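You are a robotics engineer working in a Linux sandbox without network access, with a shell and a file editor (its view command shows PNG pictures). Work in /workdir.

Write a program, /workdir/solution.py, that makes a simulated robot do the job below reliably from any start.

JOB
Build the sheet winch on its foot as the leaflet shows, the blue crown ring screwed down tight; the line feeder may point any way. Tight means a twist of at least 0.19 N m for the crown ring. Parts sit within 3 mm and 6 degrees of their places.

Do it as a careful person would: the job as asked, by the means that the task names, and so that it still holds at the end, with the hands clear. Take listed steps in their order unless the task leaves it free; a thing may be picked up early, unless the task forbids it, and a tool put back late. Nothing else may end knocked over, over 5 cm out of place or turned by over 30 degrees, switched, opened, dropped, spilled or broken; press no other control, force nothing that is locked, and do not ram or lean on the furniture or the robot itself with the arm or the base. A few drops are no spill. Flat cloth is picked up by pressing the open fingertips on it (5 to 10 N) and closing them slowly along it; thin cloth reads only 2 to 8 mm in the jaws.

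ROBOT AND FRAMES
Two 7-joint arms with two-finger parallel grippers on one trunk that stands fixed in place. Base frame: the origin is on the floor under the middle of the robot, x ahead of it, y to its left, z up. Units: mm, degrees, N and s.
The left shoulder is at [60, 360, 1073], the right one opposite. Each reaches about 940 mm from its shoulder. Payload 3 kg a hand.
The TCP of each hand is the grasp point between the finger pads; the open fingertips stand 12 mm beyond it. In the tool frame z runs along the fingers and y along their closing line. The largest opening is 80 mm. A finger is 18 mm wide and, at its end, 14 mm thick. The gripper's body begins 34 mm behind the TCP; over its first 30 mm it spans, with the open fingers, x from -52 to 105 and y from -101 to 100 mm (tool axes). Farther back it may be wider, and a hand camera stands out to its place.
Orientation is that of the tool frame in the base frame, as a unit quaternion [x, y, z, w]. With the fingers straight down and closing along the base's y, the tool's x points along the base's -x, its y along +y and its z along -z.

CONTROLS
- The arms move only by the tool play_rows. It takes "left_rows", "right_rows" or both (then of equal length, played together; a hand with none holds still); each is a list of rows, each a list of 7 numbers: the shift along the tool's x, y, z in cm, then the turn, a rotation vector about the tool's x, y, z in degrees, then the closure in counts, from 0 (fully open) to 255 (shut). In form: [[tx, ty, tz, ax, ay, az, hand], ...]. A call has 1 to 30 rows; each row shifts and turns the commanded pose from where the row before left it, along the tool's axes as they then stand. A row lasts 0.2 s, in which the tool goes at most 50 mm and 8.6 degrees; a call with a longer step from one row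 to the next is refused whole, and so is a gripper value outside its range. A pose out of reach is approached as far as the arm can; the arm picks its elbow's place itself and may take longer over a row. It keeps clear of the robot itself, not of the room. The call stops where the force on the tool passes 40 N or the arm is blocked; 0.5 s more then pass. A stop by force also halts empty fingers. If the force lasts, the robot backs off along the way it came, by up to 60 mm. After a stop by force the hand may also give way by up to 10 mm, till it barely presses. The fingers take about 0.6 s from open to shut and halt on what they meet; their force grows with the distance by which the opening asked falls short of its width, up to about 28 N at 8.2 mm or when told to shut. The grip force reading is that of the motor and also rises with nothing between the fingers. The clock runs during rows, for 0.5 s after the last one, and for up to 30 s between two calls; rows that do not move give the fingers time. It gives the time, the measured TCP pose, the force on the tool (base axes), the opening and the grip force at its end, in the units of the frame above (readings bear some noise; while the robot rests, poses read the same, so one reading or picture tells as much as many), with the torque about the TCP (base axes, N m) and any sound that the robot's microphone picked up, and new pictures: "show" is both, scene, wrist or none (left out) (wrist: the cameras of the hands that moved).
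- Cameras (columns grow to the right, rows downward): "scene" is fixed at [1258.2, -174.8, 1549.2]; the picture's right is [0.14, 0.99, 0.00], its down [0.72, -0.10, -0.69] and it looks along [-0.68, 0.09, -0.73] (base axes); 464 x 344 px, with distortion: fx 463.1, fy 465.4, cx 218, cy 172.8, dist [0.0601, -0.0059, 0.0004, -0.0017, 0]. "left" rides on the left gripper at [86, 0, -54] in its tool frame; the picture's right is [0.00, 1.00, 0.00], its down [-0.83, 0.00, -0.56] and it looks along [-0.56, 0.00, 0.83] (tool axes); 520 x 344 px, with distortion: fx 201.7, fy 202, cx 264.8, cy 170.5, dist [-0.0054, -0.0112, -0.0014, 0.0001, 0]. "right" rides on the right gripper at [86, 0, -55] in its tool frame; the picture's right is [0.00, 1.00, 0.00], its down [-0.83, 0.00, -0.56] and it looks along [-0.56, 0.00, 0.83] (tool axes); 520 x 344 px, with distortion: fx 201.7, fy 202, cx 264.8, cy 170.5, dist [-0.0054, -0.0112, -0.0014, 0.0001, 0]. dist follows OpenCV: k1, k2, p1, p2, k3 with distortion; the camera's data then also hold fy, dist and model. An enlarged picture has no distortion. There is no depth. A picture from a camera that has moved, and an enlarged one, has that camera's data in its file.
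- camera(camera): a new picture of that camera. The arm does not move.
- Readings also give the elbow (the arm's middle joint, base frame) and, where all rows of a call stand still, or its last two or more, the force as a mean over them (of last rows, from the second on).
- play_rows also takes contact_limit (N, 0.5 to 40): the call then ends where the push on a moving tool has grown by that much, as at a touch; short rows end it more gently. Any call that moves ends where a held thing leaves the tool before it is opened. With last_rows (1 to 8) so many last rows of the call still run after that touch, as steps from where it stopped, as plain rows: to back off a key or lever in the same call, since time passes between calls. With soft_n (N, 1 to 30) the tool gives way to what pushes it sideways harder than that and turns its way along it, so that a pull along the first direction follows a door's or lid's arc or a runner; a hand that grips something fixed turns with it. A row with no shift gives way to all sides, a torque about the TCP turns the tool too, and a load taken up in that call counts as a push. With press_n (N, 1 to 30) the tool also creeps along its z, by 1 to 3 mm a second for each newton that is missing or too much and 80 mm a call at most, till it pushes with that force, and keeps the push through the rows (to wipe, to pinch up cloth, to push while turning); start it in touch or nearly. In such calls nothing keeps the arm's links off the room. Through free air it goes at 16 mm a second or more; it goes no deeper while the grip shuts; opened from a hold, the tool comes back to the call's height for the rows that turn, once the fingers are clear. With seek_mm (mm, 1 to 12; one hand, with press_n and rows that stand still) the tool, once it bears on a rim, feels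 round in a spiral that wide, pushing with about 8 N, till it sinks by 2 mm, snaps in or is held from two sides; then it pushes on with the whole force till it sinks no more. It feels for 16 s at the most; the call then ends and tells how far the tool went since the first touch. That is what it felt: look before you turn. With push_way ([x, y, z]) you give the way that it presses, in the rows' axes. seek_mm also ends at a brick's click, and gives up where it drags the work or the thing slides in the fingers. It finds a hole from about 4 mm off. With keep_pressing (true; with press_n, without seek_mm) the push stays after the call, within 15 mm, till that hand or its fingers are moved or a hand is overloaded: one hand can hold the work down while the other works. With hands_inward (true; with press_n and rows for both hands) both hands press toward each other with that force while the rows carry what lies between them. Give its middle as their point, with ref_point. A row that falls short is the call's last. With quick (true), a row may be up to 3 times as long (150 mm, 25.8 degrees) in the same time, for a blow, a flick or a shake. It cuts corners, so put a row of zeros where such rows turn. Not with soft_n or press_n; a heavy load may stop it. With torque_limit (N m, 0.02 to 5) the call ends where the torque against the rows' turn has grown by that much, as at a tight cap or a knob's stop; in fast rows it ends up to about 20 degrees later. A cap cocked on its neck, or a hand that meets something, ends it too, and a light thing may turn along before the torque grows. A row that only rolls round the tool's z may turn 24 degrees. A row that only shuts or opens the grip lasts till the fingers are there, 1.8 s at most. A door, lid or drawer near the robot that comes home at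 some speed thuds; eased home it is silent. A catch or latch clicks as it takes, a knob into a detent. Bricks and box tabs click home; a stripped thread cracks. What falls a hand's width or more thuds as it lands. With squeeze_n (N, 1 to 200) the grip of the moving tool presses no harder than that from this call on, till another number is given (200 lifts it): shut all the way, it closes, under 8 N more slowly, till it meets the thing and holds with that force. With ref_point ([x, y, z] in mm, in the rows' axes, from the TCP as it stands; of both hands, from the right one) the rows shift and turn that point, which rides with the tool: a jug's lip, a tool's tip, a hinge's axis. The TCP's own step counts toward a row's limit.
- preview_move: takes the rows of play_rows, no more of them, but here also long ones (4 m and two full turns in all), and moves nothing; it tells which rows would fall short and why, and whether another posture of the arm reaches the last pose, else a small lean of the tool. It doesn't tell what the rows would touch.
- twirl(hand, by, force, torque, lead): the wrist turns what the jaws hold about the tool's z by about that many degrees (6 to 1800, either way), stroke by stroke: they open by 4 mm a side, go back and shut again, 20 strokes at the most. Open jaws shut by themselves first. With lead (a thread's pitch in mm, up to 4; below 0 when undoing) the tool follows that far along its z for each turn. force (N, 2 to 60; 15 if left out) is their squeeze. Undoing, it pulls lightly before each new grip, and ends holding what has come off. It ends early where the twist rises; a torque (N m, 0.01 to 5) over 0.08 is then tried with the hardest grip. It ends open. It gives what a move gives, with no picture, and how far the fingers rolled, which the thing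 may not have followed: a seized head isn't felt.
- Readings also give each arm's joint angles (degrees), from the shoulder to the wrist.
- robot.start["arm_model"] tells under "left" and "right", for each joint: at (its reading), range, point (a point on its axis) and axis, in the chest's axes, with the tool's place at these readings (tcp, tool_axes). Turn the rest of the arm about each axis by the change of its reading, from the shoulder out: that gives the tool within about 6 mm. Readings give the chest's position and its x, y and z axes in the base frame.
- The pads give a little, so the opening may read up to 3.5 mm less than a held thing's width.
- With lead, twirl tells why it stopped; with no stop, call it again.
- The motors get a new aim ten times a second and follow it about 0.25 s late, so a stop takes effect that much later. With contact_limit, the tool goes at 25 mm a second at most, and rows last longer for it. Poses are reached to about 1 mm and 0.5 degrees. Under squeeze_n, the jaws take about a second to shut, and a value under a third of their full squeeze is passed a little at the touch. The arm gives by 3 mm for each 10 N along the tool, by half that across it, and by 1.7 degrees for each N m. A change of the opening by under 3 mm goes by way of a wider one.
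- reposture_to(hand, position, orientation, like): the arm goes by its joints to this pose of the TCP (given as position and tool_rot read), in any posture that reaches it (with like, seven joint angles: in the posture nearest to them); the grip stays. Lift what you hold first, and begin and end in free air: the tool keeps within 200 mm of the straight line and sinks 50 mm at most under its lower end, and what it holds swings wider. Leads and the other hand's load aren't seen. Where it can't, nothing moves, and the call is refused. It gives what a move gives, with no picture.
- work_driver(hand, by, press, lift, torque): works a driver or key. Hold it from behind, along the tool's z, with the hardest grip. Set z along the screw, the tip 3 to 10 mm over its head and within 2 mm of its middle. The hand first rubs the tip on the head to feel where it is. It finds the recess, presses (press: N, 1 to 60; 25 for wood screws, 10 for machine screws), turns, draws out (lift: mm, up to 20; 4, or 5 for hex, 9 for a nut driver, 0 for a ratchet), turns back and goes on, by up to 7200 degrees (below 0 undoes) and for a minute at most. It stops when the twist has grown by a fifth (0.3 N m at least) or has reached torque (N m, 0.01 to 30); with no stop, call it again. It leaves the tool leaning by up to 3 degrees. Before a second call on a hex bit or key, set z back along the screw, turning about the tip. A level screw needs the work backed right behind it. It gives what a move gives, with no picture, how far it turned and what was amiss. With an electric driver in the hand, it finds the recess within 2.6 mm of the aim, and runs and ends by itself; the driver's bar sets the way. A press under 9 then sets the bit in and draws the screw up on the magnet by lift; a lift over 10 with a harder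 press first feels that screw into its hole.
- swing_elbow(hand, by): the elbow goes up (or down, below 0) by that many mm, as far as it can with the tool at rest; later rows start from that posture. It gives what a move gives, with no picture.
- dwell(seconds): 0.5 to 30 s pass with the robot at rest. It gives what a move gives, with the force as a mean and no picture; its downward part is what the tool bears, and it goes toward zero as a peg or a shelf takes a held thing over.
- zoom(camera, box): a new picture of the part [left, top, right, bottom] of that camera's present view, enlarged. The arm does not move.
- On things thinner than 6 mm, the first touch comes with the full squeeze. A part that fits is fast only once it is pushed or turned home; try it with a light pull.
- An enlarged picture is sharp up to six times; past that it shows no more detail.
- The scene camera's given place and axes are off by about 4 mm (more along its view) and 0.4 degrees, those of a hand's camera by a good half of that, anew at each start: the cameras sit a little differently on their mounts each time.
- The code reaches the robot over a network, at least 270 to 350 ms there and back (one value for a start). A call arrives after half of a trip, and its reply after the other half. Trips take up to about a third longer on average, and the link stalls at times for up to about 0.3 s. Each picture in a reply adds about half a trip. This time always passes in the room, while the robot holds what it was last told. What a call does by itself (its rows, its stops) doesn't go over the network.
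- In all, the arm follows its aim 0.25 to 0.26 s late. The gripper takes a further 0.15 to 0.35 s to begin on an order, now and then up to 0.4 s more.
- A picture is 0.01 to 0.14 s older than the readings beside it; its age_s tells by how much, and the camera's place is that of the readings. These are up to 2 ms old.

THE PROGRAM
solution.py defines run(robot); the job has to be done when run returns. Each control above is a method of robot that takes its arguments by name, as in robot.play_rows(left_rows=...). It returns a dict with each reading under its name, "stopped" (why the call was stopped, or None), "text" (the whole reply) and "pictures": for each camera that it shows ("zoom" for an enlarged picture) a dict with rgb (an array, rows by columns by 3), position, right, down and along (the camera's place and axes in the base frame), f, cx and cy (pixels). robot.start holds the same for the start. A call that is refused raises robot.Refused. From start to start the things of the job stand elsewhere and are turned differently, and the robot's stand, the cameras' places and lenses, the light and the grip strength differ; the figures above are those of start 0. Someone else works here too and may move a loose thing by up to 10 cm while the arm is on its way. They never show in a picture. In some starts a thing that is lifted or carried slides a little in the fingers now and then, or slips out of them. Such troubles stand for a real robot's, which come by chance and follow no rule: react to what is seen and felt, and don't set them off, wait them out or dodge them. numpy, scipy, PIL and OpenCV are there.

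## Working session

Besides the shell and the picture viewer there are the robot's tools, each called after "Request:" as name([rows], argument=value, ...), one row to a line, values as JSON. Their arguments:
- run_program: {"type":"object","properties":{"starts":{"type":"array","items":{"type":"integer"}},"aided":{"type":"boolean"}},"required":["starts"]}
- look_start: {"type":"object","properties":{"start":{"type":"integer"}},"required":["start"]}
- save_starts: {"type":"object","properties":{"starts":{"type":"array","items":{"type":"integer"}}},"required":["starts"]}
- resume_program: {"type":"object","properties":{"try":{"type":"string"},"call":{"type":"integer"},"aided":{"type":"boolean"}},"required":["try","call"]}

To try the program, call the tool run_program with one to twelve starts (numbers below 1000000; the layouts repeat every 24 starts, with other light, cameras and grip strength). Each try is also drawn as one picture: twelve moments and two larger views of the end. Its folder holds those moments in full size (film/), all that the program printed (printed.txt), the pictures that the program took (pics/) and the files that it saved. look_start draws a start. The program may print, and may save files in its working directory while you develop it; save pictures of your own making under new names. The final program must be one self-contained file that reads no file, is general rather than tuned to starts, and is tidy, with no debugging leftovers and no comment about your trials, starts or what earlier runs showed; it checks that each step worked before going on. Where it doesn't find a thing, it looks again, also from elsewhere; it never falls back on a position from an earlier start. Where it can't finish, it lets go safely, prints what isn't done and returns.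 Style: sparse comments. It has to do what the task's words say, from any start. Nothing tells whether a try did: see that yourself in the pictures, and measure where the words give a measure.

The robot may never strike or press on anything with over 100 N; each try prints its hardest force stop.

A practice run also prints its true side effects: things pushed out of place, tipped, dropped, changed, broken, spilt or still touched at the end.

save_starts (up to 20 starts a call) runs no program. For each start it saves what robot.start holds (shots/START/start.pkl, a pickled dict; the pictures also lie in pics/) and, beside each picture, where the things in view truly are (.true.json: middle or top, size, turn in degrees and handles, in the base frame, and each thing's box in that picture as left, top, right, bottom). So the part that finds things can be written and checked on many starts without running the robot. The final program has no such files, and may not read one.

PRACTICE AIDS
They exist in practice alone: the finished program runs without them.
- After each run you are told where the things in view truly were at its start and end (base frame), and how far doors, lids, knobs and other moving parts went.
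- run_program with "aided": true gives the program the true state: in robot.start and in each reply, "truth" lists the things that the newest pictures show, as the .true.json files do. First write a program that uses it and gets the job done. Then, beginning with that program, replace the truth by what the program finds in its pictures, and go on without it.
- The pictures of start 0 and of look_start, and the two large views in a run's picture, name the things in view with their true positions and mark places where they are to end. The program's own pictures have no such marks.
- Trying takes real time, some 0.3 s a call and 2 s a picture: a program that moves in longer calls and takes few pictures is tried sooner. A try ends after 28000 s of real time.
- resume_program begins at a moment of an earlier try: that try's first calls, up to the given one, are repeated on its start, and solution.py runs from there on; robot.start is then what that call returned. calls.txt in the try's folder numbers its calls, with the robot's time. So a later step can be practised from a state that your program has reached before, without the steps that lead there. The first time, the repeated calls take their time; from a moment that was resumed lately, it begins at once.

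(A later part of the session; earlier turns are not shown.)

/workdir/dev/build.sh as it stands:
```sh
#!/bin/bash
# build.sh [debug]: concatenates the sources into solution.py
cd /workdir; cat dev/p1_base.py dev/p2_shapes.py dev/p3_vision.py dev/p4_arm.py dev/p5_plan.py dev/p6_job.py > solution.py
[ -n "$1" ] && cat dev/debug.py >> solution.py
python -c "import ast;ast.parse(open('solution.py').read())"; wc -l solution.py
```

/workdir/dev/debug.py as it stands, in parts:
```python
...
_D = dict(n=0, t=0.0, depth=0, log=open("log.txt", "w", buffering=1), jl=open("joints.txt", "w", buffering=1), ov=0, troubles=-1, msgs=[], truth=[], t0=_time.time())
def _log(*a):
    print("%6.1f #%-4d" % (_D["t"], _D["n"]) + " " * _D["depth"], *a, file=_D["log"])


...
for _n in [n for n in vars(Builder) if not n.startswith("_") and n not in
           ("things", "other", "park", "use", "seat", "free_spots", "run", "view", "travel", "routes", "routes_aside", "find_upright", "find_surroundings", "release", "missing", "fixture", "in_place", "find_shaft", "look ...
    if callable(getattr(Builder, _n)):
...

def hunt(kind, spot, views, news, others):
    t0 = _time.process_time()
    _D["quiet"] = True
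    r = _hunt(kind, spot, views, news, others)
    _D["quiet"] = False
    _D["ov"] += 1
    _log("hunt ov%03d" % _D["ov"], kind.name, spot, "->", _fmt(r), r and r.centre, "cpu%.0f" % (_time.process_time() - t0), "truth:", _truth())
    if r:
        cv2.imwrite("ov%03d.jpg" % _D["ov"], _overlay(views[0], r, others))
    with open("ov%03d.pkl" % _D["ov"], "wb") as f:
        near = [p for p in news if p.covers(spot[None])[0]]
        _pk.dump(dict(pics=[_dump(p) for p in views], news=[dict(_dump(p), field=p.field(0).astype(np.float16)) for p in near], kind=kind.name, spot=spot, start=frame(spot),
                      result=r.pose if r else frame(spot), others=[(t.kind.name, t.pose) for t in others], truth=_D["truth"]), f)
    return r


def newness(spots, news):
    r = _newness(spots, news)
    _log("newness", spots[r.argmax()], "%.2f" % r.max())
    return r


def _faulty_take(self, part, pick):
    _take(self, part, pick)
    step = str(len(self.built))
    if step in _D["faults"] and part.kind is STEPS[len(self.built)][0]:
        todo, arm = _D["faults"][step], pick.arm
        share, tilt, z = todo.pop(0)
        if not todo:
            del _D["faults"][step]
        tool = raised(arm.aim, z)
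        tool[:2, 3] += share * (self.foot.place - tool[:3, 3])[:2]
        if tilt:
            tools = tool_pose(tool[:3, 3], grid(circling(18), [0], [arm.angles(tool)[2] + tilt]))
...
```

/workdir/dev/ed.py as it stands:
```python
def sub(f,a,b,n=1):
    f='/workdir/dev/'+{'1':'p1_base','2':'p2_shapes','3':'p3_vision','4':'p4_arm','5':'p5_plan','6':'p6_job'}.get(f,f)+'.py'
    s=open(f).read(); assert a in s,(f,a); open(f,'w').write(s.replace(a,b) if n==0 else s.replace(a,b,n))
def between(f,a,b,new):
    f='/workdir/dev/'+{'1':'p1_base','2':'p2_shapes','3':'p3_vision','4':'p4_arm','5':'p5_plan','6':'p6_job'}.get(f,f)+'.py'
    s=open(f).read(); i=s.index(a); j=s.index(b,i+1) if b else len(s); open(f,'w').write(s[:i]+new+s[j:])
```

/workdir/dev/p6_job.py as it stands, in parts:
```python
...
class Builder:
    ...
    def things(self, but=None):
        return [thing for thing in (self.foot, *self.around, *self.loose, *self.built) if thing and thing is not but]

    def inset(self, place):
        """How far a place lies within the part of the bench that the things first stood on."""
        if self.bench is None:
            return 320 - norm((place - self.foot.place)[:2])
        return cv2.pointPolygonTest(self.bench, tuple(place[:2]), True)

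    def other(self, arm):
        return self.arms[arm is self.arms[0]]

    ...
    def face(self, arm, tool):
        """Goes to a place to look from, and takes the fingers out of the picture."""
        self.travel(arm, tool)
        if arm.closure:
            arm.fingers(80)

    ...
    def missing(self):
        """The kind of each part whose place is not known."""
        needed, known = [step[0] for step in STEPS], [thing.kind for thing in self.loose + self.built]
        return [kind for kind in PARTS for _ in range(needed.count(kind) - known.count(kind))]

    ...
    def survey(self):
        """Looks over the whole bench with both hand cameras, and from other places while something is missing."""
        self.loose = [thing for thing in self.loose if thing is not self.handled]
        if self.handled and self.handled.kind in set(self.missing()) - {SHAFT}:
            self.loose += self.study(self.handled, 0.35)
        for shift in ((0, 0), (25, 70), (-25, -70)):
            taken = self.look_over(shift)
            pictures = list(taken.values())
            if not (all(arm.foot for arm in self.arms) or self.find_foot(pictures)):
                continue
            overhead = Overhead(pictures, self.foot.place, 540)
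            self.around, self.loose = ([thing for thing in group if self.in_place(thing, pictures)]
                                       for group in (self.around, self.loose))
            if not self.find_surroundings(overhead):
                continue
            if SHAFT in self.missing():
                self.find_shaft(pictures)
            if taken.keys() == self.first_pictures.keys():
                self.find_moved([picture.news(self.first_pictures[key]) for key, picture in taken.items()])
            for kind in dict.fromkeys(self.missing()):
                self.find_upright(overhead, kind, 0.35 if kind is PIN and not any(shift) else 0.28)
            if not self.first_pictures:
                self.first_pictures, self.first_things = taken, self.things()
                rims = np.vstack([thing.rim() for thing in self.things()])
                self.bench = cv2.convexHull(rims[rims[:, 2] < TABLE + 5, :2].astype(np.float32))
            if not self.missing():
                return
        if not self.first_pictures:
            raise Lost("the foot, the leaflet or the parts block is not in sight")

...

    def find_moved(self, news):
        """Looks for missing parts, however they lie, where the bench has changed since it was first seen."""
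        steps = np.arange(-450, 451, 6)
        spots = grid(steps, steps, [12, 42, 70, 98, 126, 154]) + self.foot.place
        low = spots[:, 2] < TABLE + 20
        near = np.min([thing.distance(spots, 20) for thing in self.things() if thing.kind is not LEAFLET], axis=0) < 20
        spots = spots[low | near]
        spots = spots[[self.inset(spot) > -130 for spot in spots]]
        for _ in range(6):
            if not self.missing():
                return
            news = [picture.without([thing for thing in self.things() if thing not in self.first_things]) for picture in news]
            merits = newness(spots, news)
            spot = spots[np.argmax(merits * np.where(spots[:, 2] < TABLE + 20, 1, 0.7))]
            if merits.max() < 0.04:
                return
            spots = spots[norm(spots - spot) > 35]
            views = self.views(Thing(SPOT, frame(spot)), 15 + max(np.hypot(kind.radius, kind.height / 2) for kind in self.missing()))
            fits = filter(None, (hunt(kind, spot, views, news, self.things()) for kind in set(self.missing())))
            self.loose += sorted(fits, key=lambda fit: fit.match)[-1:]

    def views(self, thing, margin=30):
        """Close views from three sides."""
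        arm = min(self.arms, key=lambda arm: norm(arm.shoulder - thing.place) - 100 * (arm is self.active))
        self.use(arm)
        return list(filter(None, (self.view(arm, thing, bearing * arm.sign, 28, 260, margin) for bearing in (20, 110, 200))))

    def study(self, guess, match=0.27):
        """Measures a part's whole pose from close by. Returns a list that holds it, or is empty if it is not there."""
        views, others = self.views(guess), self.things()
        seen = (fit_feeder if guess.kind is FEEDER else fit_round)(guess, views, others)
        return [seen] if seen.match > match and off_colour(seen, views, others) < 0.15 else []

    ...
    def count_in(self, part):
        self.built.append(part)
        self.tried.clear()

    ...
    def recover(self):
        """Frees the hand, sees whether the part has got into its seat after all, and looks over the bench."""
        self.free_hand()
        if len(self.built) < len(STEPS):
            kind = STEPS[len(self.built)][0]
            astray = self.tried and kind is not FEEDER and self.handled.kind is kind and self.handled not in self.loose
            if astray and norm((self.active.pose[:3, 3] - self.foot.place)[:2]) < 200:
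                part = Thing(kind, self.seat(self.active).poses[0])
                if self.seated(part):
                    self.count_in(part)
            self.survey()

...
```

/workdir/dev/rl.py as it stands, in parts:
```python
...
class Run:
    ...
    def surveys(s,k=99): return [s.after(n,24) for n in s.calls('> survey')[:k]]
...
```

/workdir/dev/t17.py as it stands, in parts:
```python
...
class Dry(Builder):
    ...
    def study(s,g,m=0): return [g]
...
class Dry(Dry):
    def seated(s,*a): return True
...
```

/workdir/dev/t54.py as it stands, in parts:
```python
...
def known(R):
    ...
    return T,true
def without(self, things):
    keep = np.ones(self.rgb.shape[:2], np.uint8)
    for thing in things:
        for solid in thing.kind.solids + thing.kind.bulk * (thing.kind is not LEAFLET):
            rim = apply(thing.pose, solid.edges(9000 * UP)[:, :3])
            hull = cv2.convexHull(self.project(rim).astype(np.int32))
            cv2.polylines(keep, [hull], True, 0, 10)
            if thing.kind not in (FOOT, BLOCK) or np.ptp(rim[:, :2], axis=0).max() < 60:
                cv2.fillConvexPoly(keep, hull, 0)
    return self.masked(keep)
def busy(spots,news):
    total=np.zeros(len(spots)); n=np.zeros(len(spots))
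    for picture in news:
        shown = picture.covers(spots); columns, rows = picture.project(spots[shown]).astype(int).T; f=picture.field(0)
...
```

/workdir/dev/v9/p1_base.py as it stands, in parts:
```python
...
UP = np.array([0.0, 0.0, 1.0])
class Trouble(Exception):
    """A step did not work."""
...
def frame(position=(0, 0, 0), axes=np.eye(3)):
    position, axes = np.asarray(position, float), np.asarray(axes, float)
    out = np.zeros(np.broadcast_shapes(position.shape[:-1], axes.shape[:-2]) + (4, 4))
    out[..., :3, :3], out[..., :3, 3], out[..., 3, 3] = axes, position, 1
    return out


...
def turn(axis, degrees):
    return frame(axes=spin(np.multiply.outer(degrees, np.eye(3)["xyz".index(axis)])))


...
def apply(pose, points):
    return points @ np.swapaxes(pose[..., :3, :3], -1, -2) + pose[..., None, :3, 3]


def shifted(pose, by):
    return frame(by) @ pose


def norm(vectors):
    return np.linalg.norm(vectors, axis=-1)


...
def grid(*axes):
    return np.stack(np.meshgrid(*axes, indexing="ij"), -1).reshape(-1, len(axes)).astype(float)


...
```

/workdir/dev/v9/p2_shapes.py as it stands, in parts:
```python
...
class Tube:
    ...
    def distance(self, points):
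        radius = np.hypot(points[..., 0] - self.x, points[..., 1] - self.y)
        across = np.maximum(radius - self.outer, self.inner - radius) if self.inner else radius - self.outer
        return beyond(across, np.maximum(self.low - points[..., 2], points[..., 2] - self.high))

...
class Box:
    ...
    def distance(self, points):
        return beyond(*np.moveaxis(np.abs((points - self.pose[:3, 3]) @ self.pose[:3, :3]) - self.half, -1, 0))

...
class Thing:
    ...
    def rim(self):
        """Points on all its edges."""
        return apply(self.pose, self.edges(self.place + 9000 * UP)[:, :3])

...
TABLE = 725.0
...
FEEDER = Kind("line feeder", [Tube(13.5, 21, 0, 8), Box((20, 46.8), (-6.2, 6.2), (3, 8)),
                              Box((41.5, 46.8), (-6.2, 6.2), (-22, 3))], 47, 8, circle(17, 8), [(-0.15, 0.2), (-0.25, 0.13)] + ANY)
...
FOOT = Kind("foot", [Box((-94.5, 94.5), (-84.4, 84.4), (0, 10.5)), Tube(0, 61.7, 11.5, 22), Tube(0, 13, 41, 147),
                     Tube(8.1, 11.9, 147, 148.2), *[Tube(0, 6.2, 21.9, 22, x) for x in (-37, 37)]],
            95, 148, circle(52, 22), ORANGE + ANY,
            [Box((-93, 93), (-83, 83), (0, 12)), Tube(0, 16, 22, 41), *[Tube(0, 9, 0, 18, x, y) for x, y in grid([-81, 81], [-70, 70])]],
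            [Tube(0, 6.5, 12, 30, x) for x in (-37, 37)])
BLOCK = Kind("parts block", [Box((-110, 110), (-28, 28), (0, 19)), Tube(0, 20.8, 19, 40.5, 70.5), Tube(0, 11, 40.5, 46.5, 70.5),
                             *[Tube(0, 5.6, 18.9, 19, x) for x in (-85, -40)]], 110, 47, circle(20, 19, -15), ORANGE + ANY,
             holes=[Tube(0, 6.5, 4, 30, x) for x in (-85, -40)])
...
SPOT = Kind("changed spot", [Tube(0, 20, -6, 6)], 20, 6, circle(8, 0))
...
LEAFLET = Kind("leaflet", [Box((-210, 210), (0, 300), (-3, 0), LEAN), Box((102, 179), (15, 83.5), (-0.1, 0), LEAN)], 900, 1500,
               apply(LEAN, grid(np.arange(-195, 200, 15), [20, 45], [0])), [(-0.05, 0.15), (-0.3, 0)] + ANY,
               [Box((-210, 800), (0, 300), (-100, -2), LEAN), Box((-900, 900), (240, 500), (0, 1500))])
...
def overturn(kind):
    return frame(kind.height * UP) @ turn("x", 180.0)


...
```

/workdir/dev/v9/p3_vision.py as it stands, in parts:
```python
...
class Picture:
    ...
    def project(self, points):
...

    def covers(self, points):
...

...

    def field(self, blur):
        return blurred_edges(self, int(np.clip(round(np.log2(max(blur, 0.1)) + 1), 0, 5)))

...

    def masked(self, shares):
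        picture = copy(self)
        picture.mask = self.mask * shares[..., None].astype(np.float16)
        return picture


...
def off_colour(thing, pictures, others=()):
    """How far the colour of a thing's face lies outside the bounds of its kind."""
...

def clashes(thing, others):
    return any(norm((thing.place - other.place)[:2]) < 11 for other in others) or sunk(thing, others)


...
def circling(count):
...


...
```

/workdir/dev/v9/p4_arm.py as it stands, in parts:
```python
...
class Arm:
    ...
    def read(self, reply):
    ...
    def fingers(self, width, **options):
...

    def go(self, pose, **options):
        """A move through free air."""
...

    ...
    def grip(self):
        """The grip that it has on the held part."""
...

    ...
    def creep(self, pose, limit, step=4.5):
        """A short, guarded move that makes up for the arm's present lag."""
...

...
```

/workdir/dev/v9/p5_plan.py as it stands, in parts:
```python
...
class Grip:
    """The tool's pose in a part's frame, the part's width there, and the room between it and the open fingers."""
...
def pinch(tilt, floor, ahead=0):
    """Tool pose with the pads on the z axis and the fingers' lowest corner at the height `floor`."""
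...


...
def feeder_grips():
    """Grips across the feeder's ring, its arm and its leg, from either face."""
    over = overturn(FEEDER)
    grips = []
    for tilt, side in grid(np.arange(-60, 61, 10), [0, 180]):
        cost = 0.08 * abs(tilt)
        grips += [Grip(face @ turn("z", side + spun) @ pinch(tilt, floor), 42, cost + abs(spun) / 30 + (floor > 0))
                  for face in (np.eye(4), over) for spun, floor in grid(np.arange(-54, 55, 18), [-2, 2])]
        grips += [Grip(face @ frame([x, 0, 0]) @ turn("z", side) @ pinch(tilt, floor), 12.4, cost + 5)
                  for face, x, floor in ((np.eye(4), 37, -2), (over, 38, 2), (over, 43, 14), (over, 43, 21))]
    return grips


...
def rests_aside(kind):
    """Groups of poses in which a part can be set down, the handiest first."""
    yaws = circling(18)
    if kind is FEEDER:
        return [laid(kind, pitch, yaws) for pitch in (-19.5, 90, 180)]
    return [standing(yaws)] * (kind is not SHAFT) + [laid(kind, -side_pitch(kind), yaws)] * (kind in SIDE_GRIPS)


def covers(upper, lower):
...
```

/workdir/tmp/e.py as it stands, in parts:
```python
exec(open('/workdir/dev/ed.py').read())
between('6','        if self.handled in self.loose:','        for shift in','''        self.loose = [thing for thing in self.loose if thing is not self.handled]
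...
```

View /workdir/tmp/m.png

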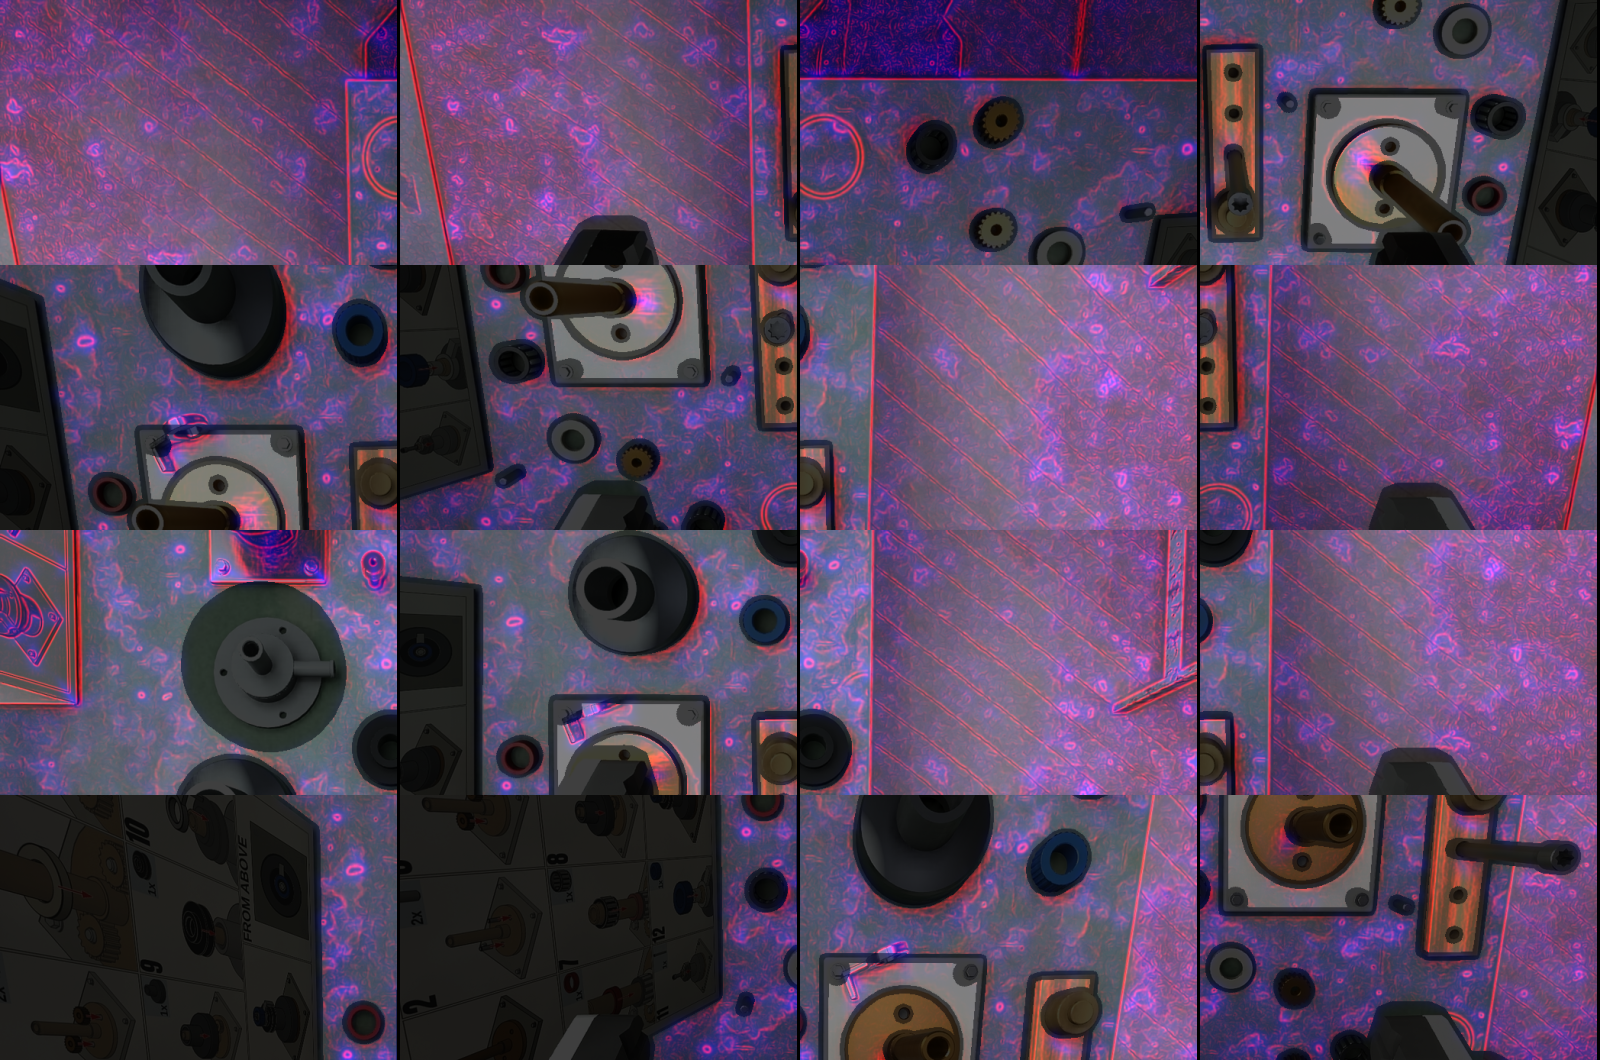

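```bash
cd /workdir; cat > dev/t56.py <<'EOF'
__name__='x'; exec(open('/workdir/dev/t54.py').read())
def strong(p,thr):
    tone=cv2.GaussianBlur(np.log(p.rgb.astype(np.float32).mean(2)+20),(0,0),1.2)
    g=np.hypot(*(cv2.Sobel(tone,-1,dx,1-dx,scale=1.2/8) for dx in (1,0)))
    return g*g/(g*g+thr**2)
def busy2(spots,news,thr,sig):
    total=np.zeros((2,len(spots))); n=np.zeros(len(spots))
    for picture in news:
        shown = picture.covers(spots); columns, rows = picture.project(spots[shown]).astype(int).T; f=picture.field(0)*strong(picture,thr)[...,None]
        a=cv2.GaussianBlur(norm(f), (0, 0), sig); b=a-norm(cv2.GaussianBlur(f, (0, 0), sig))
        total[0,shown] += a[rows, columns]; total[1,shown]+=b[rows,columns]; n[shown]+=1
    return total/(n+1)
for name in sys.argv[1:]:
    R=Run(name); T,true=known(R); ps=R.surveys(1)[0]; foot=[t for t in T if t.kind is FOOT][0]
    rims=np.vstack([t.rim() for t in T]); bench=cv2.convexHull(rims[rims[:,2]<TABLE+5,:2].astype(np.float32))
    news=[without(p,T+[p.hand]) for p in ps]
    steps=np.arange(-450,451,6); spots=grid(steps,steps,[12,42])+foot.place
    low=spots[:,2]<TABLE+20; near=np.min([t.distance(spots,20) for t in T if t.kind is not LEAFLET],axis=0)<20; spots=spots[low|near]
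    spots=spots[[cv2.pointPolygonTest(bench,tuple(s[:2]),True)>-60 for s in spots]]
    line=''
    for thr,sig in ((0.08,8),(0.08,14),(0.15,14)):
      for m in busy2(spots,news,thr,sig):
        out=[]
        for k in range(12):
            s=spots[m.argmax()]; out.append((norm(s[:2]-true)<32,m.max(),s)); m[norm((spots-s)[:,:2])<35]=0
        r=[i for i,o in enumerate(out) if o[0]]; f=[o for o in out if not o[0]][0]
        line+=' | %s %3.0f/%3.0f'%(r[0] if r else '-',1000*out[r[0]][1] if r else 0,1000*f[1])
    print(name,line,f[2].round())
EOF
python dev/t56.py 032_start20 032_start44 032_start68 029_start105 029_start111 029_start114 029_start101 029_start72 027_start85 027_start78 027_start88 027_start89
```

```text
032_start20  | 5  82/131 | 0  58/ 56 | 2  65/ 82 | 0  53/ 42 | 3  37/ 55 | 0  30/ 22 [267.   8. 737.]
032_start44  | 6  71/114 | 0  58/ 54 | 0  73/ 63 | 0  52/ 44 | 1  42/ 44 | 0  29/ 26 [268.   3. 737.]
032_start68  | 1  90/ 99 | 1  53/ 60 | 1  59/ 67 | 0  45/ 40 | 3  34/ 49 | 0  24/ 22 [268.   1. 737.]
029_start105  | 0 143/115 | 1  69/ 79 | 0 106/ 85 | 0  63/ 51 | 0  64/ 50 | 0  36/ 26 [717. -58. 737.]
029_start111  | 3 122/144 | 1  47/ 75 | 5  76/ 90 | 1  52/ 54 | 1  54/ 57 | 1  31/ 33 [853.  74. 737.]
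029_start114  | 0 158/ 90 | 0  86/ 73 | 0 118/ 62 | 0  74/ 55 | 0  78/ 37 | 0  43/ 32 [ 931. -353.  737.]
029_start101  | 0 163/139 | 0  85/ 65 | 0 118/ 82 | 0  90/ 47 | 0  73/ 41 | 0  52/ 27 [618.  15. 737.]
029_start72  | 0 141/100 | 1  70/ 78 | 0 118/ 63 | 0  78/ 56 | 0  75/ 42 | 0  48/ 27 [ 587. -166.  737.]
027_start85  | 0 137/ 96 | 0  56/ 56 | 0  87/ 63 | 0  64/ 44 | 0  55/ 46 | 0  42/ 25 [269.   1. 737.]
027_start78  | 1 116/119 | 2  29/ 77 | 1  63/ 66 | 1  28/ 44 | 0  37/ 36 | 1  15/ 24 [575. 265. 737.]
027_start88  | 0 142/129 | 0  77/ 74 | 0 108/ 89 | 0  73/ 62 | 0  62/ 60 | 0  37/ 35 [953. 285. 737.]
027_start89  | 0 130/ 92 | 0  71/ 36 | 0  97/ 57 | 0  64/ 38 | 0  69/ 34 | 0  42/ 20 [940. 225. 737.]
```

```bash
cd /workdir; cat dev/ed.py; cat > tmp/e1.py <<'EOF'
exec(open('/workdir/dev/ed.py').read())
between('3','    def without(self, things):','    def masked(self',
'''    def without(self, things):
        """A copy that lacks the edges on and round these things, but for broad faces that parts may lie on."""
        keep = np.ones(self.rgb.shape[:2], np.uint8)
        for thing in things:
            for solid in thing.kind.solids + thing.kind.bulk * (thing.kind is not LEAFLET):
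                rim = apply(thing.pose, solid.edges(9000 * UP)[:, :3])
                hull = cv2.convexHull(self.project(rim).astype(np.int32))
                cv2.polylines(keep, [hull], True, 0, 10)
                if thing.kind not in (FOOT, BLOCK) or np.ptp(rim[:, :2], axis=0).max() < 60:
                    cv2.fillConvexPoly(keep, hull, 0)
        return self.masked(keep)

''')
sub('3','''    def field(self, blur):''','''    def values(self, image, points):
        """What an image of the picture's size holds at these points; 0 outside it."""
        out, shown = np.zeros(len(points)), self.covers(points)
        out[shown] = image[tuple(self.project(points[shown]).astype(int).T[::-1])]
        return out

    def field(self, blur):''')
between('3','def newness(spots, news):','def hunt(',
'''def newness(spots, news):
    """For each spot, how many new edges lie round it."""
    return sum(picture.values(cv2.GaussianBlur(norm(picture.field(0)), (0, 0), 8), spots) for picture in news)


def clutter(spots, pictures):
    """For each spot, how many strong edges that run different ways lie round it."""
    total, blur = 0, partial(cv2.GaussianBlur, ksize=(0, 0), sigmaX=14)
    for picture in pictures:
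        tone = blur(np.log(picture.rgb.mean(2, dtype=np.float32) + 20), sigmaX=1.2)
        steep = sum(cv2.Sobel(tone, -1, dx, 1 - dx) ** 2 for dx in (1, 0))
        edges = picture.field(0) * (steep / (steep + 0.28))[..., None]
        total += picture.values(blur(norm(edges)) - norm(blur(edges)), spots)
    return total / (1 + sum(picture.covers(spots) for picture in pictures))


''')
sub('3','''def clashes(thing, others):''','''def buried(thing, others):
    """Whether the material under a thing's face would lie within another."""
    inside = apply(thing.pose, thing.kind.face - 4 * UP)
    return any(np.mean(other.distance(inside, 1) < -1.5) > 0.3 for other in others)


def clashes(thing, others):''')
sub('5','''    """Grips across the feeder's ring, its arm and its leg, from either face."""
    over = overturn(FEEDER)
    grips = []
''','''    """Grips on both faces of the feeder's ring, and across its ring, its arm and its leg from either face."""
    over = overturn(FEEDER)
    grips = [Grip(frame(4 * UP) @ turn("z", way) @ turn("x", side) @ pinch(0, 7), 8, 5) for way, side in grid(circling(36), [-90, 90])]
''')
sub('6','''            if not self.missing():
                return
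        if not self.first_pictures:''','''            if FEEDER in self.missing():
                self.find_feeder(pictures)
            if not self.missing():
                return
        if not self.first_pictures:''')
between('6','    def find_moved(self, news):','        for _ in range(6):',
'''    def spots(self, heights, beyond_bench):
        """Places where a part may lie: on the bench, and higher up on the things."""
        steps = np.arange(-450, 451, 6)
        spots = grid(steps, steps, heights) + self.foot.place
        near = np.min([thing.distance(spots, 20) for thing in self.things() if thing.kind is not LEAFLET], axis=0) < 20
        spots = spots[near | (spots[:, 2] < TABLE + 20)]
        return spots[[self.inset(spot) > -beyond_bench for spot in spots]]

    def find_feeder(self, pictures):
        """Looks for the feeder, however it lies, where the pictures show more than the known things."""
        pictures = [picture.without([picture.hand, *self.things()]) for picture in pictures]
        spots = self.spots([12, 42], 60)
        merits = clutter(spots, pictures)
        for _ in range(3):
            spot = spots[merits.argmax()]
            merits[norm((spots - spot)[:, :2]) < 35] = 0
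            found = hunt(FEEDER, spot, self.views(Thing(SPOT, frame(spot)), 60), pictures, self.things())
            self.loose += self.study(found, 0.3) if found else []
            if FEEDER not in self.missing():
                return

    def find_moved(self, news):
        """Looks for missing parts, however they lie, where the bench has changed since it was first seen."""
        spots = self.spots([12, 42, 70, 98, 126, 154], 130)
''')
sub('6','''        return [seen] if seen.match > match and off_colour(seen, views, others) < 0.15 else []''',
'''        return [seen] if seen.match > match and off_colour(seen, views, others) < 0.15 and not buried(seen, others) else []''')
sub('6','''            astray = self.tried and kind is not FEEDER and self.handled.kind is kind and self.handled not in self.loose
''','''            astray = self.tried and self.handled.kind is kind and self.handled not in self.loose
''')
sub('6','''                if self.seated(part):
                    self.count_in(part)
            self.survey()''','''                if kind is FEEDER:
                    self.loose += self.study(part, 0.35)
                elif self.seated(part):
                    self.count_in(part)
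            self.survey()''')
EOF
python tmp/e1.py; sed -i 's/"look_over", "face", "inset")/"look_over", "face", "inset", "spots")/' dev/debug.py; cat dev/t17.py | head -40
```

```text
def sub(f,a,b,n=1):
    f='/workdir/dev/'+{'1':'p1_base','2':'p2_shapes','3':'p3_vision','4':'p4_arm','5':'p5_plan','6':'p6_job'}.get(f,f)+'.py'
    s=open(f).read(); assert a in s,(f,a); open(f,'w').write(s.replace(a,b) if n==0 else s.replace(a,b,n))
def between(f,a,b,new):
    f='/workdir/dev/'+{'1':'p1_base','2':'p2_shapes','3':'p3_vision','4':'p4_arm','5':'p5_plan','6':'p6_job'}.get(f,f)+'.py'
    s=open(f).read(); i=s.index(a); j=s.index(b,i+1) if b else len(s); open(f,'w').write(s[:i]+new+s[j:])
# offline dry run of the planner: t17.py start...   (env LYING=kindname,yaw lays one part down)
exec(open('/workdir/dev/vt.py').read())
for f in ('p4_arm','p5_plan','p6_job'): exec(compile(open('/workdir/dev/%s.py'%f).read(),f,'exec'))
import os
class R: pass
FOOTS={5:(750,-10,90),10:(750,-10,90),15:(750,-10,90),6:(610,150,0),19:(610,150,0),16:(610,100,0)}
F=pickle.load(open('/workdir/tmp/feed.pkl','rb'))
class Dry(Builder):
    out=None
    def take(s,part,pick):
        s.active=pick.arm; s.tried.append(pick); s.loose.remove(part); pick.arm.held=Thing(part.kind,inverse(pick.grip.tool)); pick.arm.opening=pick.grip.width-1
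        s.out.append('%s %s%.0f t%.0f%s'%(part.kind.name.split()[-1][:3],pick.arm.side[0],pick.cost,pick.arm.angles(pick.tool)[2],'!'*(pick.grip.play<9)))
    def hover(s,arm,goal):
        costs,(drop,)=goal.costs(arm,arm.held.kind,[arm.grip()],s.things()); pose=goal.poses[costs.argmin()]
        s.out[-1]+='>%.0f'%costs.min()+(' d%d'%drop if drop else '')+(' ASIDE t%.0f %s'%(slant(pose),pose[:2,3].round()) if not goal.entry else ''); return pose,drop
    def lower(s,*a): return True
    def release(s,arm): arm.held=None
    def set_down(s,arm,pose): arm.held=None
    def study(s,g,m=0): return [g]
    def use(s,arm): s.active=arm
    def travel(s,*a): pass
    def shove(s,p):
        log=[]
        for a in s.arms:
            a.fingers=a.go=lambda *x: None; a.creep=lambda pose,l,a=a: (log.append(pose),setattr(a,'pose',pose))[0]
        Builder.shove(s,p)
        if not log: s.out.append('NOSHOVE'); return
        d=(log[2]-log[1])[:3,3]; d=d-9*unit(d); q=Thing(p.kind,shifted(p.pose,d))
        while gap_under(shifted(q.pose,-.5*UP)[:3,3]+(q.rim()-q.place),s.things())>-.2: q=Thing(p.kind,shifted(q.pose,-.5*UP))
        s.loose.append(q); s.out.append('SHOVE %s'%d[:2].round()); raise Again()
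class Again(Exception): pass
class Dry(Dry):
    def seated(s,*a): return True
def world(s):
    L=load(s); r=R(); r.start=L['start']; B=Dry(r); B.out=[]; x,y,a=FOOTS.get(s,(610,50,0)); B.foot=Thing(FOOT,frame([x,y,TABLE])@turn('z',float(a)))
    for arm in B.arms: arm.foot=B.foot
    T=truths(L)
    if s==10: T.append(dict(name='leaflet',centre=[1074,24],yaw=-90))
    for t in T:
        if t['name']=='leaflet': B.around.append(Thing(LEAFLET,frame([*t['centre'][:2],TABLE])@turn('z',float(t['yaw']))@frame([0,-96,0])))
```

```bash
cd /workdir; cat >> dev/debug.py <<'EOF'


_lower = Builder.lower


def _faulty_lower(self, arm, pose, entry, drop):
    if len(self.built) in _D["faults"].get("low", []):
        _D["faults"]["low"].remove(len(self.built))
        arm.creep(shifted(pose @ arm.grip().tool, (entry + 3) * UP), 6)
        _log("FAULT low")
        arm.fingers(min(arm.opening + 12, 80))
        arm.go(shifted(arm.aim, 30 * UP))
        arm.fingers(0)
        raise Trouble("injected low drop")
    return _lower(self, arm, pose, entry, drop)


Builder.lower = _faulty_lower
EOF
cat > dev/fault.json <<'EOF'
{"44":{"low":[10]},"68":{"low":[5,9,10,12]},
 "2":{"first":["CAGE"],"0":[[0.2,70,800]],"shove":1,"stop":1},
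 "3":{"first":["JAW"],"0":[[0.2,0,790]],"shove":1,"stop":1},
 "7":{"first":["SHAFT"],"0":[[0.0,0,920]],"shove":1,"stop":1}}
EOF
bash dev/build.sh debug
```

```text
2063 solution.py
```

Request:
run_program(starts=[20,44,68,2,3,7], aided=true)

```text
start 20: the program ran to its end; ended at 1105 s after 537 calls; force stops 0; side effects: none; picture: runs/033_start20/film.png
truly, at the start (base frame, mm): gear pin middle [403.0, 200.0, 738.0], turned -115.0 degrees; winch gear middle [421.0, 49.0, 732.0], turned 63.0 degrees; roller cage middle [339.0, -25.0, 736.0], turned 15.0 degrees; gear pin middle [524.0, -65.0, 738.0], turned 83.0 degrees; winch gear middle [314.0, 44.0, 732.0], turned -169.0 degrees; roller cage middle [540.0, 173.0, 736.0], turned 62.0 degrees; thrust ring middle [447.0, 125.0, 729.0], turned 35.0 degrees; bearing spacer middle [638.0, 176.0, 730.0], turned -87.0 degrees; winch drum middle [821.0, 40.0, 765.0], turned 170.0 degrees; tailing jaw middle [897.0, -130.0, 739.0], turned 80.0 degrees; line feeder middle [686.0, 80.0, 754.0], turned 111.0 degrees; drive shaft middle [586.0, -124.0, 799.0], turned 2.0 degrees; crown ring middle [794.0, -102.0, 734.0], turned 17.0 degrees; leaflet middle [620.0, 325.0, 858.0], turned -1.0 degrees; winch parts block middle [576.0, -124.0, 748.0], turned 2.0 degrees
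truly, at the end (base frame, mm): gear pin middle [573.0, 49.0, 751.0], turned -164.0 degrees; winch gear middle [648.0, 50.0, 754.0], turned -25.0 degrees; roller cage middle [611.0, 50.0, 785.0], turned 15.0 degrees; gear pin middle [648.0, 50.0, 751.0], turned -155.0 degrees; winch gear middle [574.0, 49.0, 754.0], turned 98.0 degrees; roller cage middle [611.0, 50.0, 817.0], turned 97.0 degrees; thrust ring middle [610.0, 50.0, 770.0], turned 35.0 degrees; bearing spacer middle [610.0, 50.0, 801.0], turned -153.0 degrees; winch drum middle [611.0, 50.0, 789.0], turned 99.0 degrees; tailing jaw middle [610.0, 50.0, 842.0], turned 81.0 degrees; line feeder middle [617.0, 40.0, 849.0], turned -59.0 degrees; drive shaft middle [609.0, 50.0, 817.0], turned 0.0 degrees; crown ring middle [610.0, 50.0, 875.0], turned 35.0 degrees
MB 270 built 13 tight True t 1104.5 ['0:the line feeder is not where it was']

start 44: the program ran to its end; ended at 1231 s after 644 calls; force stops 0; side effects: none; picture: runs/033_start44/film.png
truly, at the start (base frame, mm): gear pin middle [403.0, 200.0, 738.0], turned -115.0 degrees; winch gear middle [421.0, 49.0, 732.0], turned 63.0 degrees; roller cage middle [339.0, -25.0, 736.0], turned 15.0 degrees; gear pin middle [524.0, -65.0, 738.0], turned 83.0 degrees; winch gear middle [314.0, 44.0, 732.0], turned -169.0 degrees; roller cage middle [540.0, 173.0, 736.0], turned 62.0 degrees; thrust ring middle [447.0, 125.0, 729.0], turned 35.0 degrees; bearing spacer middle [638.0, 176.0, 730.0], turned -87.0 degrees; winch drum middle [821.0, 40.0, 765.0], turned 170.0 degrees; tailing jaw middle [897.0, -130.0, 739.0], turned 80.0 degrees; line feeder middle [686.0, 80.0, 754.0], turned 111.0 degrees; drive shaft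 middle [586.0, -124.0, 799.0], turned 2.0 degrees; crown ring middle [794.0, -102.0, 734.0], turned 17.0 degrees; leaflet middle [620.0, 325.0, 858.0], turned -1.0 degrees; winch parts block middle [576.0, -124.0, 748.0], turned 2.0 degrees
truly, at the end (base frame, mm): gear pin middle [573.0, 50.0, 750.0], turned -158.0 degrees; winch gear middle [573.0, 51.0, 754.0], turned -69.0 degrees; roller cage middle [610.0, 50.0, 785.0], turned 15.0 degrees; gear pin middle [647.0, 50.0, 750.0], turned -35.0 degrees; winch gear middle [647.0, 50.0, 754.0], turned 171.0 degrees; roller cage middle [610.0, 50.0, 817.0], turned 39.0 degrees; thrust ring middle [610.0, 50.0, 770.0], turned 34.0 degrees; bearing spacer middle [610.0, 51.0, 801.0], turned -93.0 degrees; winch drum middle [610.0, 50.0, 789.0], turned 171.0 degrees; tailing jaw middle [610.0, 50.0, 842.0], turned 81.0 degrees; line feeder middle [622.0, 53.0, 849.0], turned 12.0 degrees; drive shaft middle [609.0, 50.0, 817.0], turned 0.0 degrees; crown ring middle [610.0, 50.0, 875.0], turned 59.0 degrees
MB 265 built 13 tight True t 1230.7 ['0:e feeder cannot reach its place as it is held', '4:the thrust ring is not where it was', '10:the line feeder is not where it was set down', '10:injected low drop']

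start 68: the program ran to its end; ended at 1333 s after 705 calls; force stops 0; side effects: none; picture: runs/033_start68/film.png
truly, at the start (base frame, mm): gear pin middle [403.0, 200.0, 738.0], turned -115.0 degrees; winch gear middle [421.0, 50.0, 732.0], turned 63.0 degrees; roller cage middle [339.0, -25.0, 736.0], turned 15.0 degrees; gear pin middle [524.0, -65.0, 738.0], turned 83.0 degrees; winch gear middle [314.0, 44.0, 732.0], turned -169.0 degrees; roller cage middle [540.0, 173.0, 736.0], turned 62.0 degrees; thrust ring middle [446.0, 125.0, 729.0], turned 35.0 degrees; bearing spacer middle [638.0, 176.0, 730.0], turned -87.0 degrees; winch drum middle [821.0, 40.0, 765.0], turned 170.0 degrees; tailing jaw middle [897.0, -130.0, 739.0], turned 80.0 degrees; line feeder middle [686.0, 80.0, 754.0], turned 111.0 degrees; drive shaft middle [586.0, -124.0, 799.0], turned 2.0 degrees; crown ring middle [794.0, -102.0, 734.0], turned 17.0 degrees; leaflet middle [620.0, 325.0, 858.0], turned -1.0 degrees; winch parts block middle [576.0, -124.0, 748.0], turned 2.0 degrees
truly, at the end (base frame, mm): gear pin middle [573.0, 50.0, 750.0], turned -81.0 degrees; winch gear middle [648.0, 50.0, 754.0], turned -24.0 degrees; roller cage middle [610.0, 51.0, 785.0], turned 25.0 degrees; gear pin middle [647.0, 51.0, 750.0], turned -79.0 degrees; roller cage middle [611.0, 51.0, 817.0], turned 166.0 degrees; thrust ring middle [610.0, 50.0, 770.0], turned 74.0 degrees; bearing spacer middle [611.0, 50.0, 801.0], turned -91.0 degrees; winch drum middle [611.0, 51.0, 789.0], turned 129.0 degrees; tailing jaw middle [610.0, 50.0, 842.0], turned 92.0 degrees; line feeder middle [607.0, 63.0, 849.0], turned 104.0 degrees; drive shaft middle [609.0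, 50.0, 817.0], turned 0.0 degrees; crown ring middle [610.0, 50.0, 875.0], turned 36.0 degrees
MB 266 built 13 tight True t 1332.6 ['5:injected low drop', '6:l; the commanded pose is now the measured one', '7:l; the commanded pose is now the measured one', '9:injected low drop', '10:injected low drop', '12:injected low drop']

start 2: the program ran to its end; ended at 1457 s after 762 calls; force stops 0; side effects: wn cage1 is still touched; picture: runs/033_start2/film.png
truly, at the start (base frame, mm): gear pin middle [729.0, -44.0, 738.0], turned -132.0 degrees; winch gear middle [448.0, 65.0, 732.0], turned 173.0 degrees; roller cage middle [365.0, -25.0, 736.0], turned -167.0 degrees; gear pin middle [595.0, -69.0, 738.0], turned 73.0 degrees; winch gear middle [404.0, 235.0, 732.0], turned 92.0 degrees; roller cage middle [444.0, -23.0, 736.0], turned -59.0 degrees; thrust ring middle [488.0, 183.0, 729.0], turned -139.0 degrees; bearing spacer middle [322.0, 229.0, 730.0], turned 58.0 degrees; winch drum middle [797.0, 138.0, 765.0], turned -55.0 degrees; tailing jaw middle [828.0, -31.0, 739.0], turned -29.0 degrees; line feeder middle [339.0, -107.0, 730.0], turned -79.0 degrees; drive shaft middle [620.0, -110.0, 799.0], turned 0.0 degrees; crown ring middle [847.0, -132.0, 734.0], turned 78.0 degrees; leaflet middle [658.0, 374.0, 858.0], turned -1.0 degrees; winch parts block middle [610.0, -110.0, 748.0], turned 0.0 degrees
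truly, at the end (base frame, mm): gear pin middle [729.0, -44.0, 738.0], turned -132.0 degrees; winch gear middle [448.0, 65.0, 732.0], turned 173.0 degrees; roller cage middle [610.0, 50.0, 777.0], turned -154.0 degrees; gear pin middle [595.0, -69.0, 738.0], turned 73.0 degrees; winch gear middle [404.0, 235.0, 732.0], turned 92.0 degrees; roller cage middle [611.0, 48.0, 905.0], turned 130.0 degrees; thrust ring middle [488.0, 183.0, 729.0], turned -139.0 degrees; winch drum middle [797.0, 138.0, 765.0], turned -55.0 degrees; tailing jaw middle [828.0, -31.0, 739.0], turned -29.0 degrees; line feeder middle [339.0, -107.0, 730.0], turned -79.0 degrees; drive shaft middle [620.0, -110.0, 799.0], turned 0.0 degrees; crown ring middle [847.0, -132.0, 734.0], turned 78.0 degrees; winch parts block middle [610.0, -110.0, 748.0], turned 0.0 degrees; leaflet middle [658.0, 374.0, 858.0], turned -1.0 degrees; pump housing middle [985.0, 2.0, 753.0], turned 0.0 degrees
MB 301 built 0 tight False t 1456.8 ["0: the row's line, as far along as the tool got", '0:the roller cage does not sit in its place', '0:the roller cage does not go into its place', '0:the roller cage does not go into its place', '0:the roller cage does not go into its place']

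start 3: the program ran to its end; ended at 1068 s after 520 calls; force stops 0; side effects: none; picture: runs/033_start3/film.png
truly, at the start (base frame, mm): gear pin middle [649.0, 140.0, 738.0], turned -52.0 degrees; winch gear middle [340.0, -150.0, 732.0], turned -172.0 degrees; roller cage middle [536.0, 200.0, 736.0], turned 167.0 degrees; gear pin middle [781.0, -131.0, 738.0], turned -35.0 degrees; winch gear middle [424.0, 170.0, 732.0], turned 172.0 degrees; roller cage middle [398.0, -72.0, 736.0], turned 2.0 degrees; thrust ring middle [370.0, 22.0, 729.0], turned -16.0 degrees; bearing spacer middle [463.0, -25.0, 730.0], turned 64.0 degrees; winch drum middle [805.0, 143.0, 765.0], turned -114.0 degrees; tailing jaw middle [804.0, -11.0, 739.0], turned -10.0 degrees; line feeder middle [440.0, 96.0, 730.0], turned -85.0 degrees; drive shaft middle [633.0, -128.0, 799.0], turned 9.0 degrees; crown ring middle [860.0, -132.0, 734.0], turned 110.0 degrees; leaflet middle [620.0, 351.0, 858.0], turned 3.0 degrees; winch parts block middle [623.0, -130.0, 748.0], turned 9.0 degrees
truly, at the end (base frame, mm): gear pin middle [649.0, 140.0, 738.0], turned -52.0 degrees; winch gear middle [340.0, -150.0, 732.0], turned -172.0 degrees; roller cage middle [536.0, 200.0, 736.0], turned 167.0 degrees; gear pin middle [781.0, -131.0, 738.0], turned -35.0 degrees; winch gear middle [424.0, 170.0, 732.0], turned 172.0 degrees; roller cage middle [398.0, -72.0, 736.0], turned 2.0 degrees; thrust ring middle [370.0, 22.0, 729.0], turned -16.0 degrees; bearing spacer middle [463.0, -25.0, 730.0], turned 64.0 degrees; winch drum middle [864.0, 133.0, 765.0], turned -120.0 degrees; tailing jaw middle [610.0, 50.0, 780.0], turned -12.0 degrees; line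 feeder middle [440.0, 96.0, 730.0], turned -85.0 degrees; drive shaft middle [631.0, -140.0, 799.0], turned 4.0 degrees; crown ring middle [860.0, -132.0, 734.0], turned 110.0 degrees
Not done: tailing jaw, gear pin, gear pin, gear, gear, thrust ring, roller cage, bearing spacer, roller cage, drum, line feeder, drive shaft, crown ring, tightening the crown ring. Last trouble: the tailing jaw is not in sight
MB 303 built 0 tight False t 1068.2 ['0:injected drop', '0:the tailing jaw does not sit in its place', '0:the tailing jaw is not in sight', '0:the tailing jaw is not in sight']

start 7: the program ran to its end; ended at 1411 s after 549 calls; force stops 0; side effects: wn shaft on the floor; picture: runs/033_start7/film.png
truly, at the start (base frame, mm): gear pin middle [426.0, 282.0, 738.0], turned 66.0 degrees; winch gear middle [315.0, 187.0, 732.0], turned -40.0 degrees; roller cage middle [313.0, 8.0, 736.0], turned -74.0 degrees; gear pin middle [588.0, -70.0, 738.0], turned -50.0 degrees; winch gear middle [482.0, 93.0, 732.0], turned -135.0 degrees; roller cage middle [481.0, 309.0, 736.0], turned -148.0 degrees; thrust ring middle [422.0, 177.0, 729.0], turned 15.0 degrees; bearing spacer middle [494.0, 196.0, 730.0], turned 156.0 degrees; winch drum middle [822.0, 197.0, 765.0], turned 84.0 degrees; tailing jaw middle [839.0, 55.0, 739.0], turned -8.0 degrees; line feeder middle [379.0, 77.0, 730.0], turned -65.0 degrees; drive shaft middle [596.0, -11.0, 799.0], turned 4.0 degrees; crown ring middle [820.0, -46.0, 734.0], turned -110.0 degrees; leaflet middle [564.0, 456.0, 858.0], turned 0.0 degrees; winch parts block middle [586.0, -12.0, 748.0], turned 4.0 degrees
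truly, at the end (base frame, mm): gear pin middle [426.0, 282.0, 738.0], turned 66.0 degrees; winch gear middle [315.0, 187.0, 732.0], turned -40.0 degrees; roller cage middle [313.0, 8.0, 736.0], turned -74.0 degrees; gear pin middle [588.0, -70.0, 738.0], turned -50.0 degrees; winch gear middle [482.0, 93.0, 732.0], turned -135.0 degrees; roller cage middle [481.0, 309.0, 736.0], turned -148.0 degrees; thrust ring middle [422.0, 177.0, 729.0], turned 15.0 degrees; bearing spacer middle [494.0, 196.0, 730.0], turned 156.0 degrees; winch drum middle [822.0, 197.0, 765.0], turned 84.0 degrees; tailing jaw middle [839.0, 55.0, 739.0], turned -8.0 degrees; line feeder middle [379.0, 77.0, 730.0], turned -65.0 degrees; drive shaft middle [634.0, -120.0, 9.0], turned -167.0 degrees; crown ring middle [820.0, -46.0, 734.0], turned -110.0 degrees
Not done: drive shaft, gear pin, gear pin, gear, gear, thrust ring, roller cage, bearing spacer, roller cage, drum, tailing jaw, line feeder, crown ring, tightening the crown ring. Last trouble: the drive shaft is not in sight
MB 303 built 0 tight False t 1410.8 ['0:l; the commanded pose is now the measured one', '0:the drive shaft is not in sight', '0:the drive shaft is not in sight', '0:the drive shaft is not in sight']
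```

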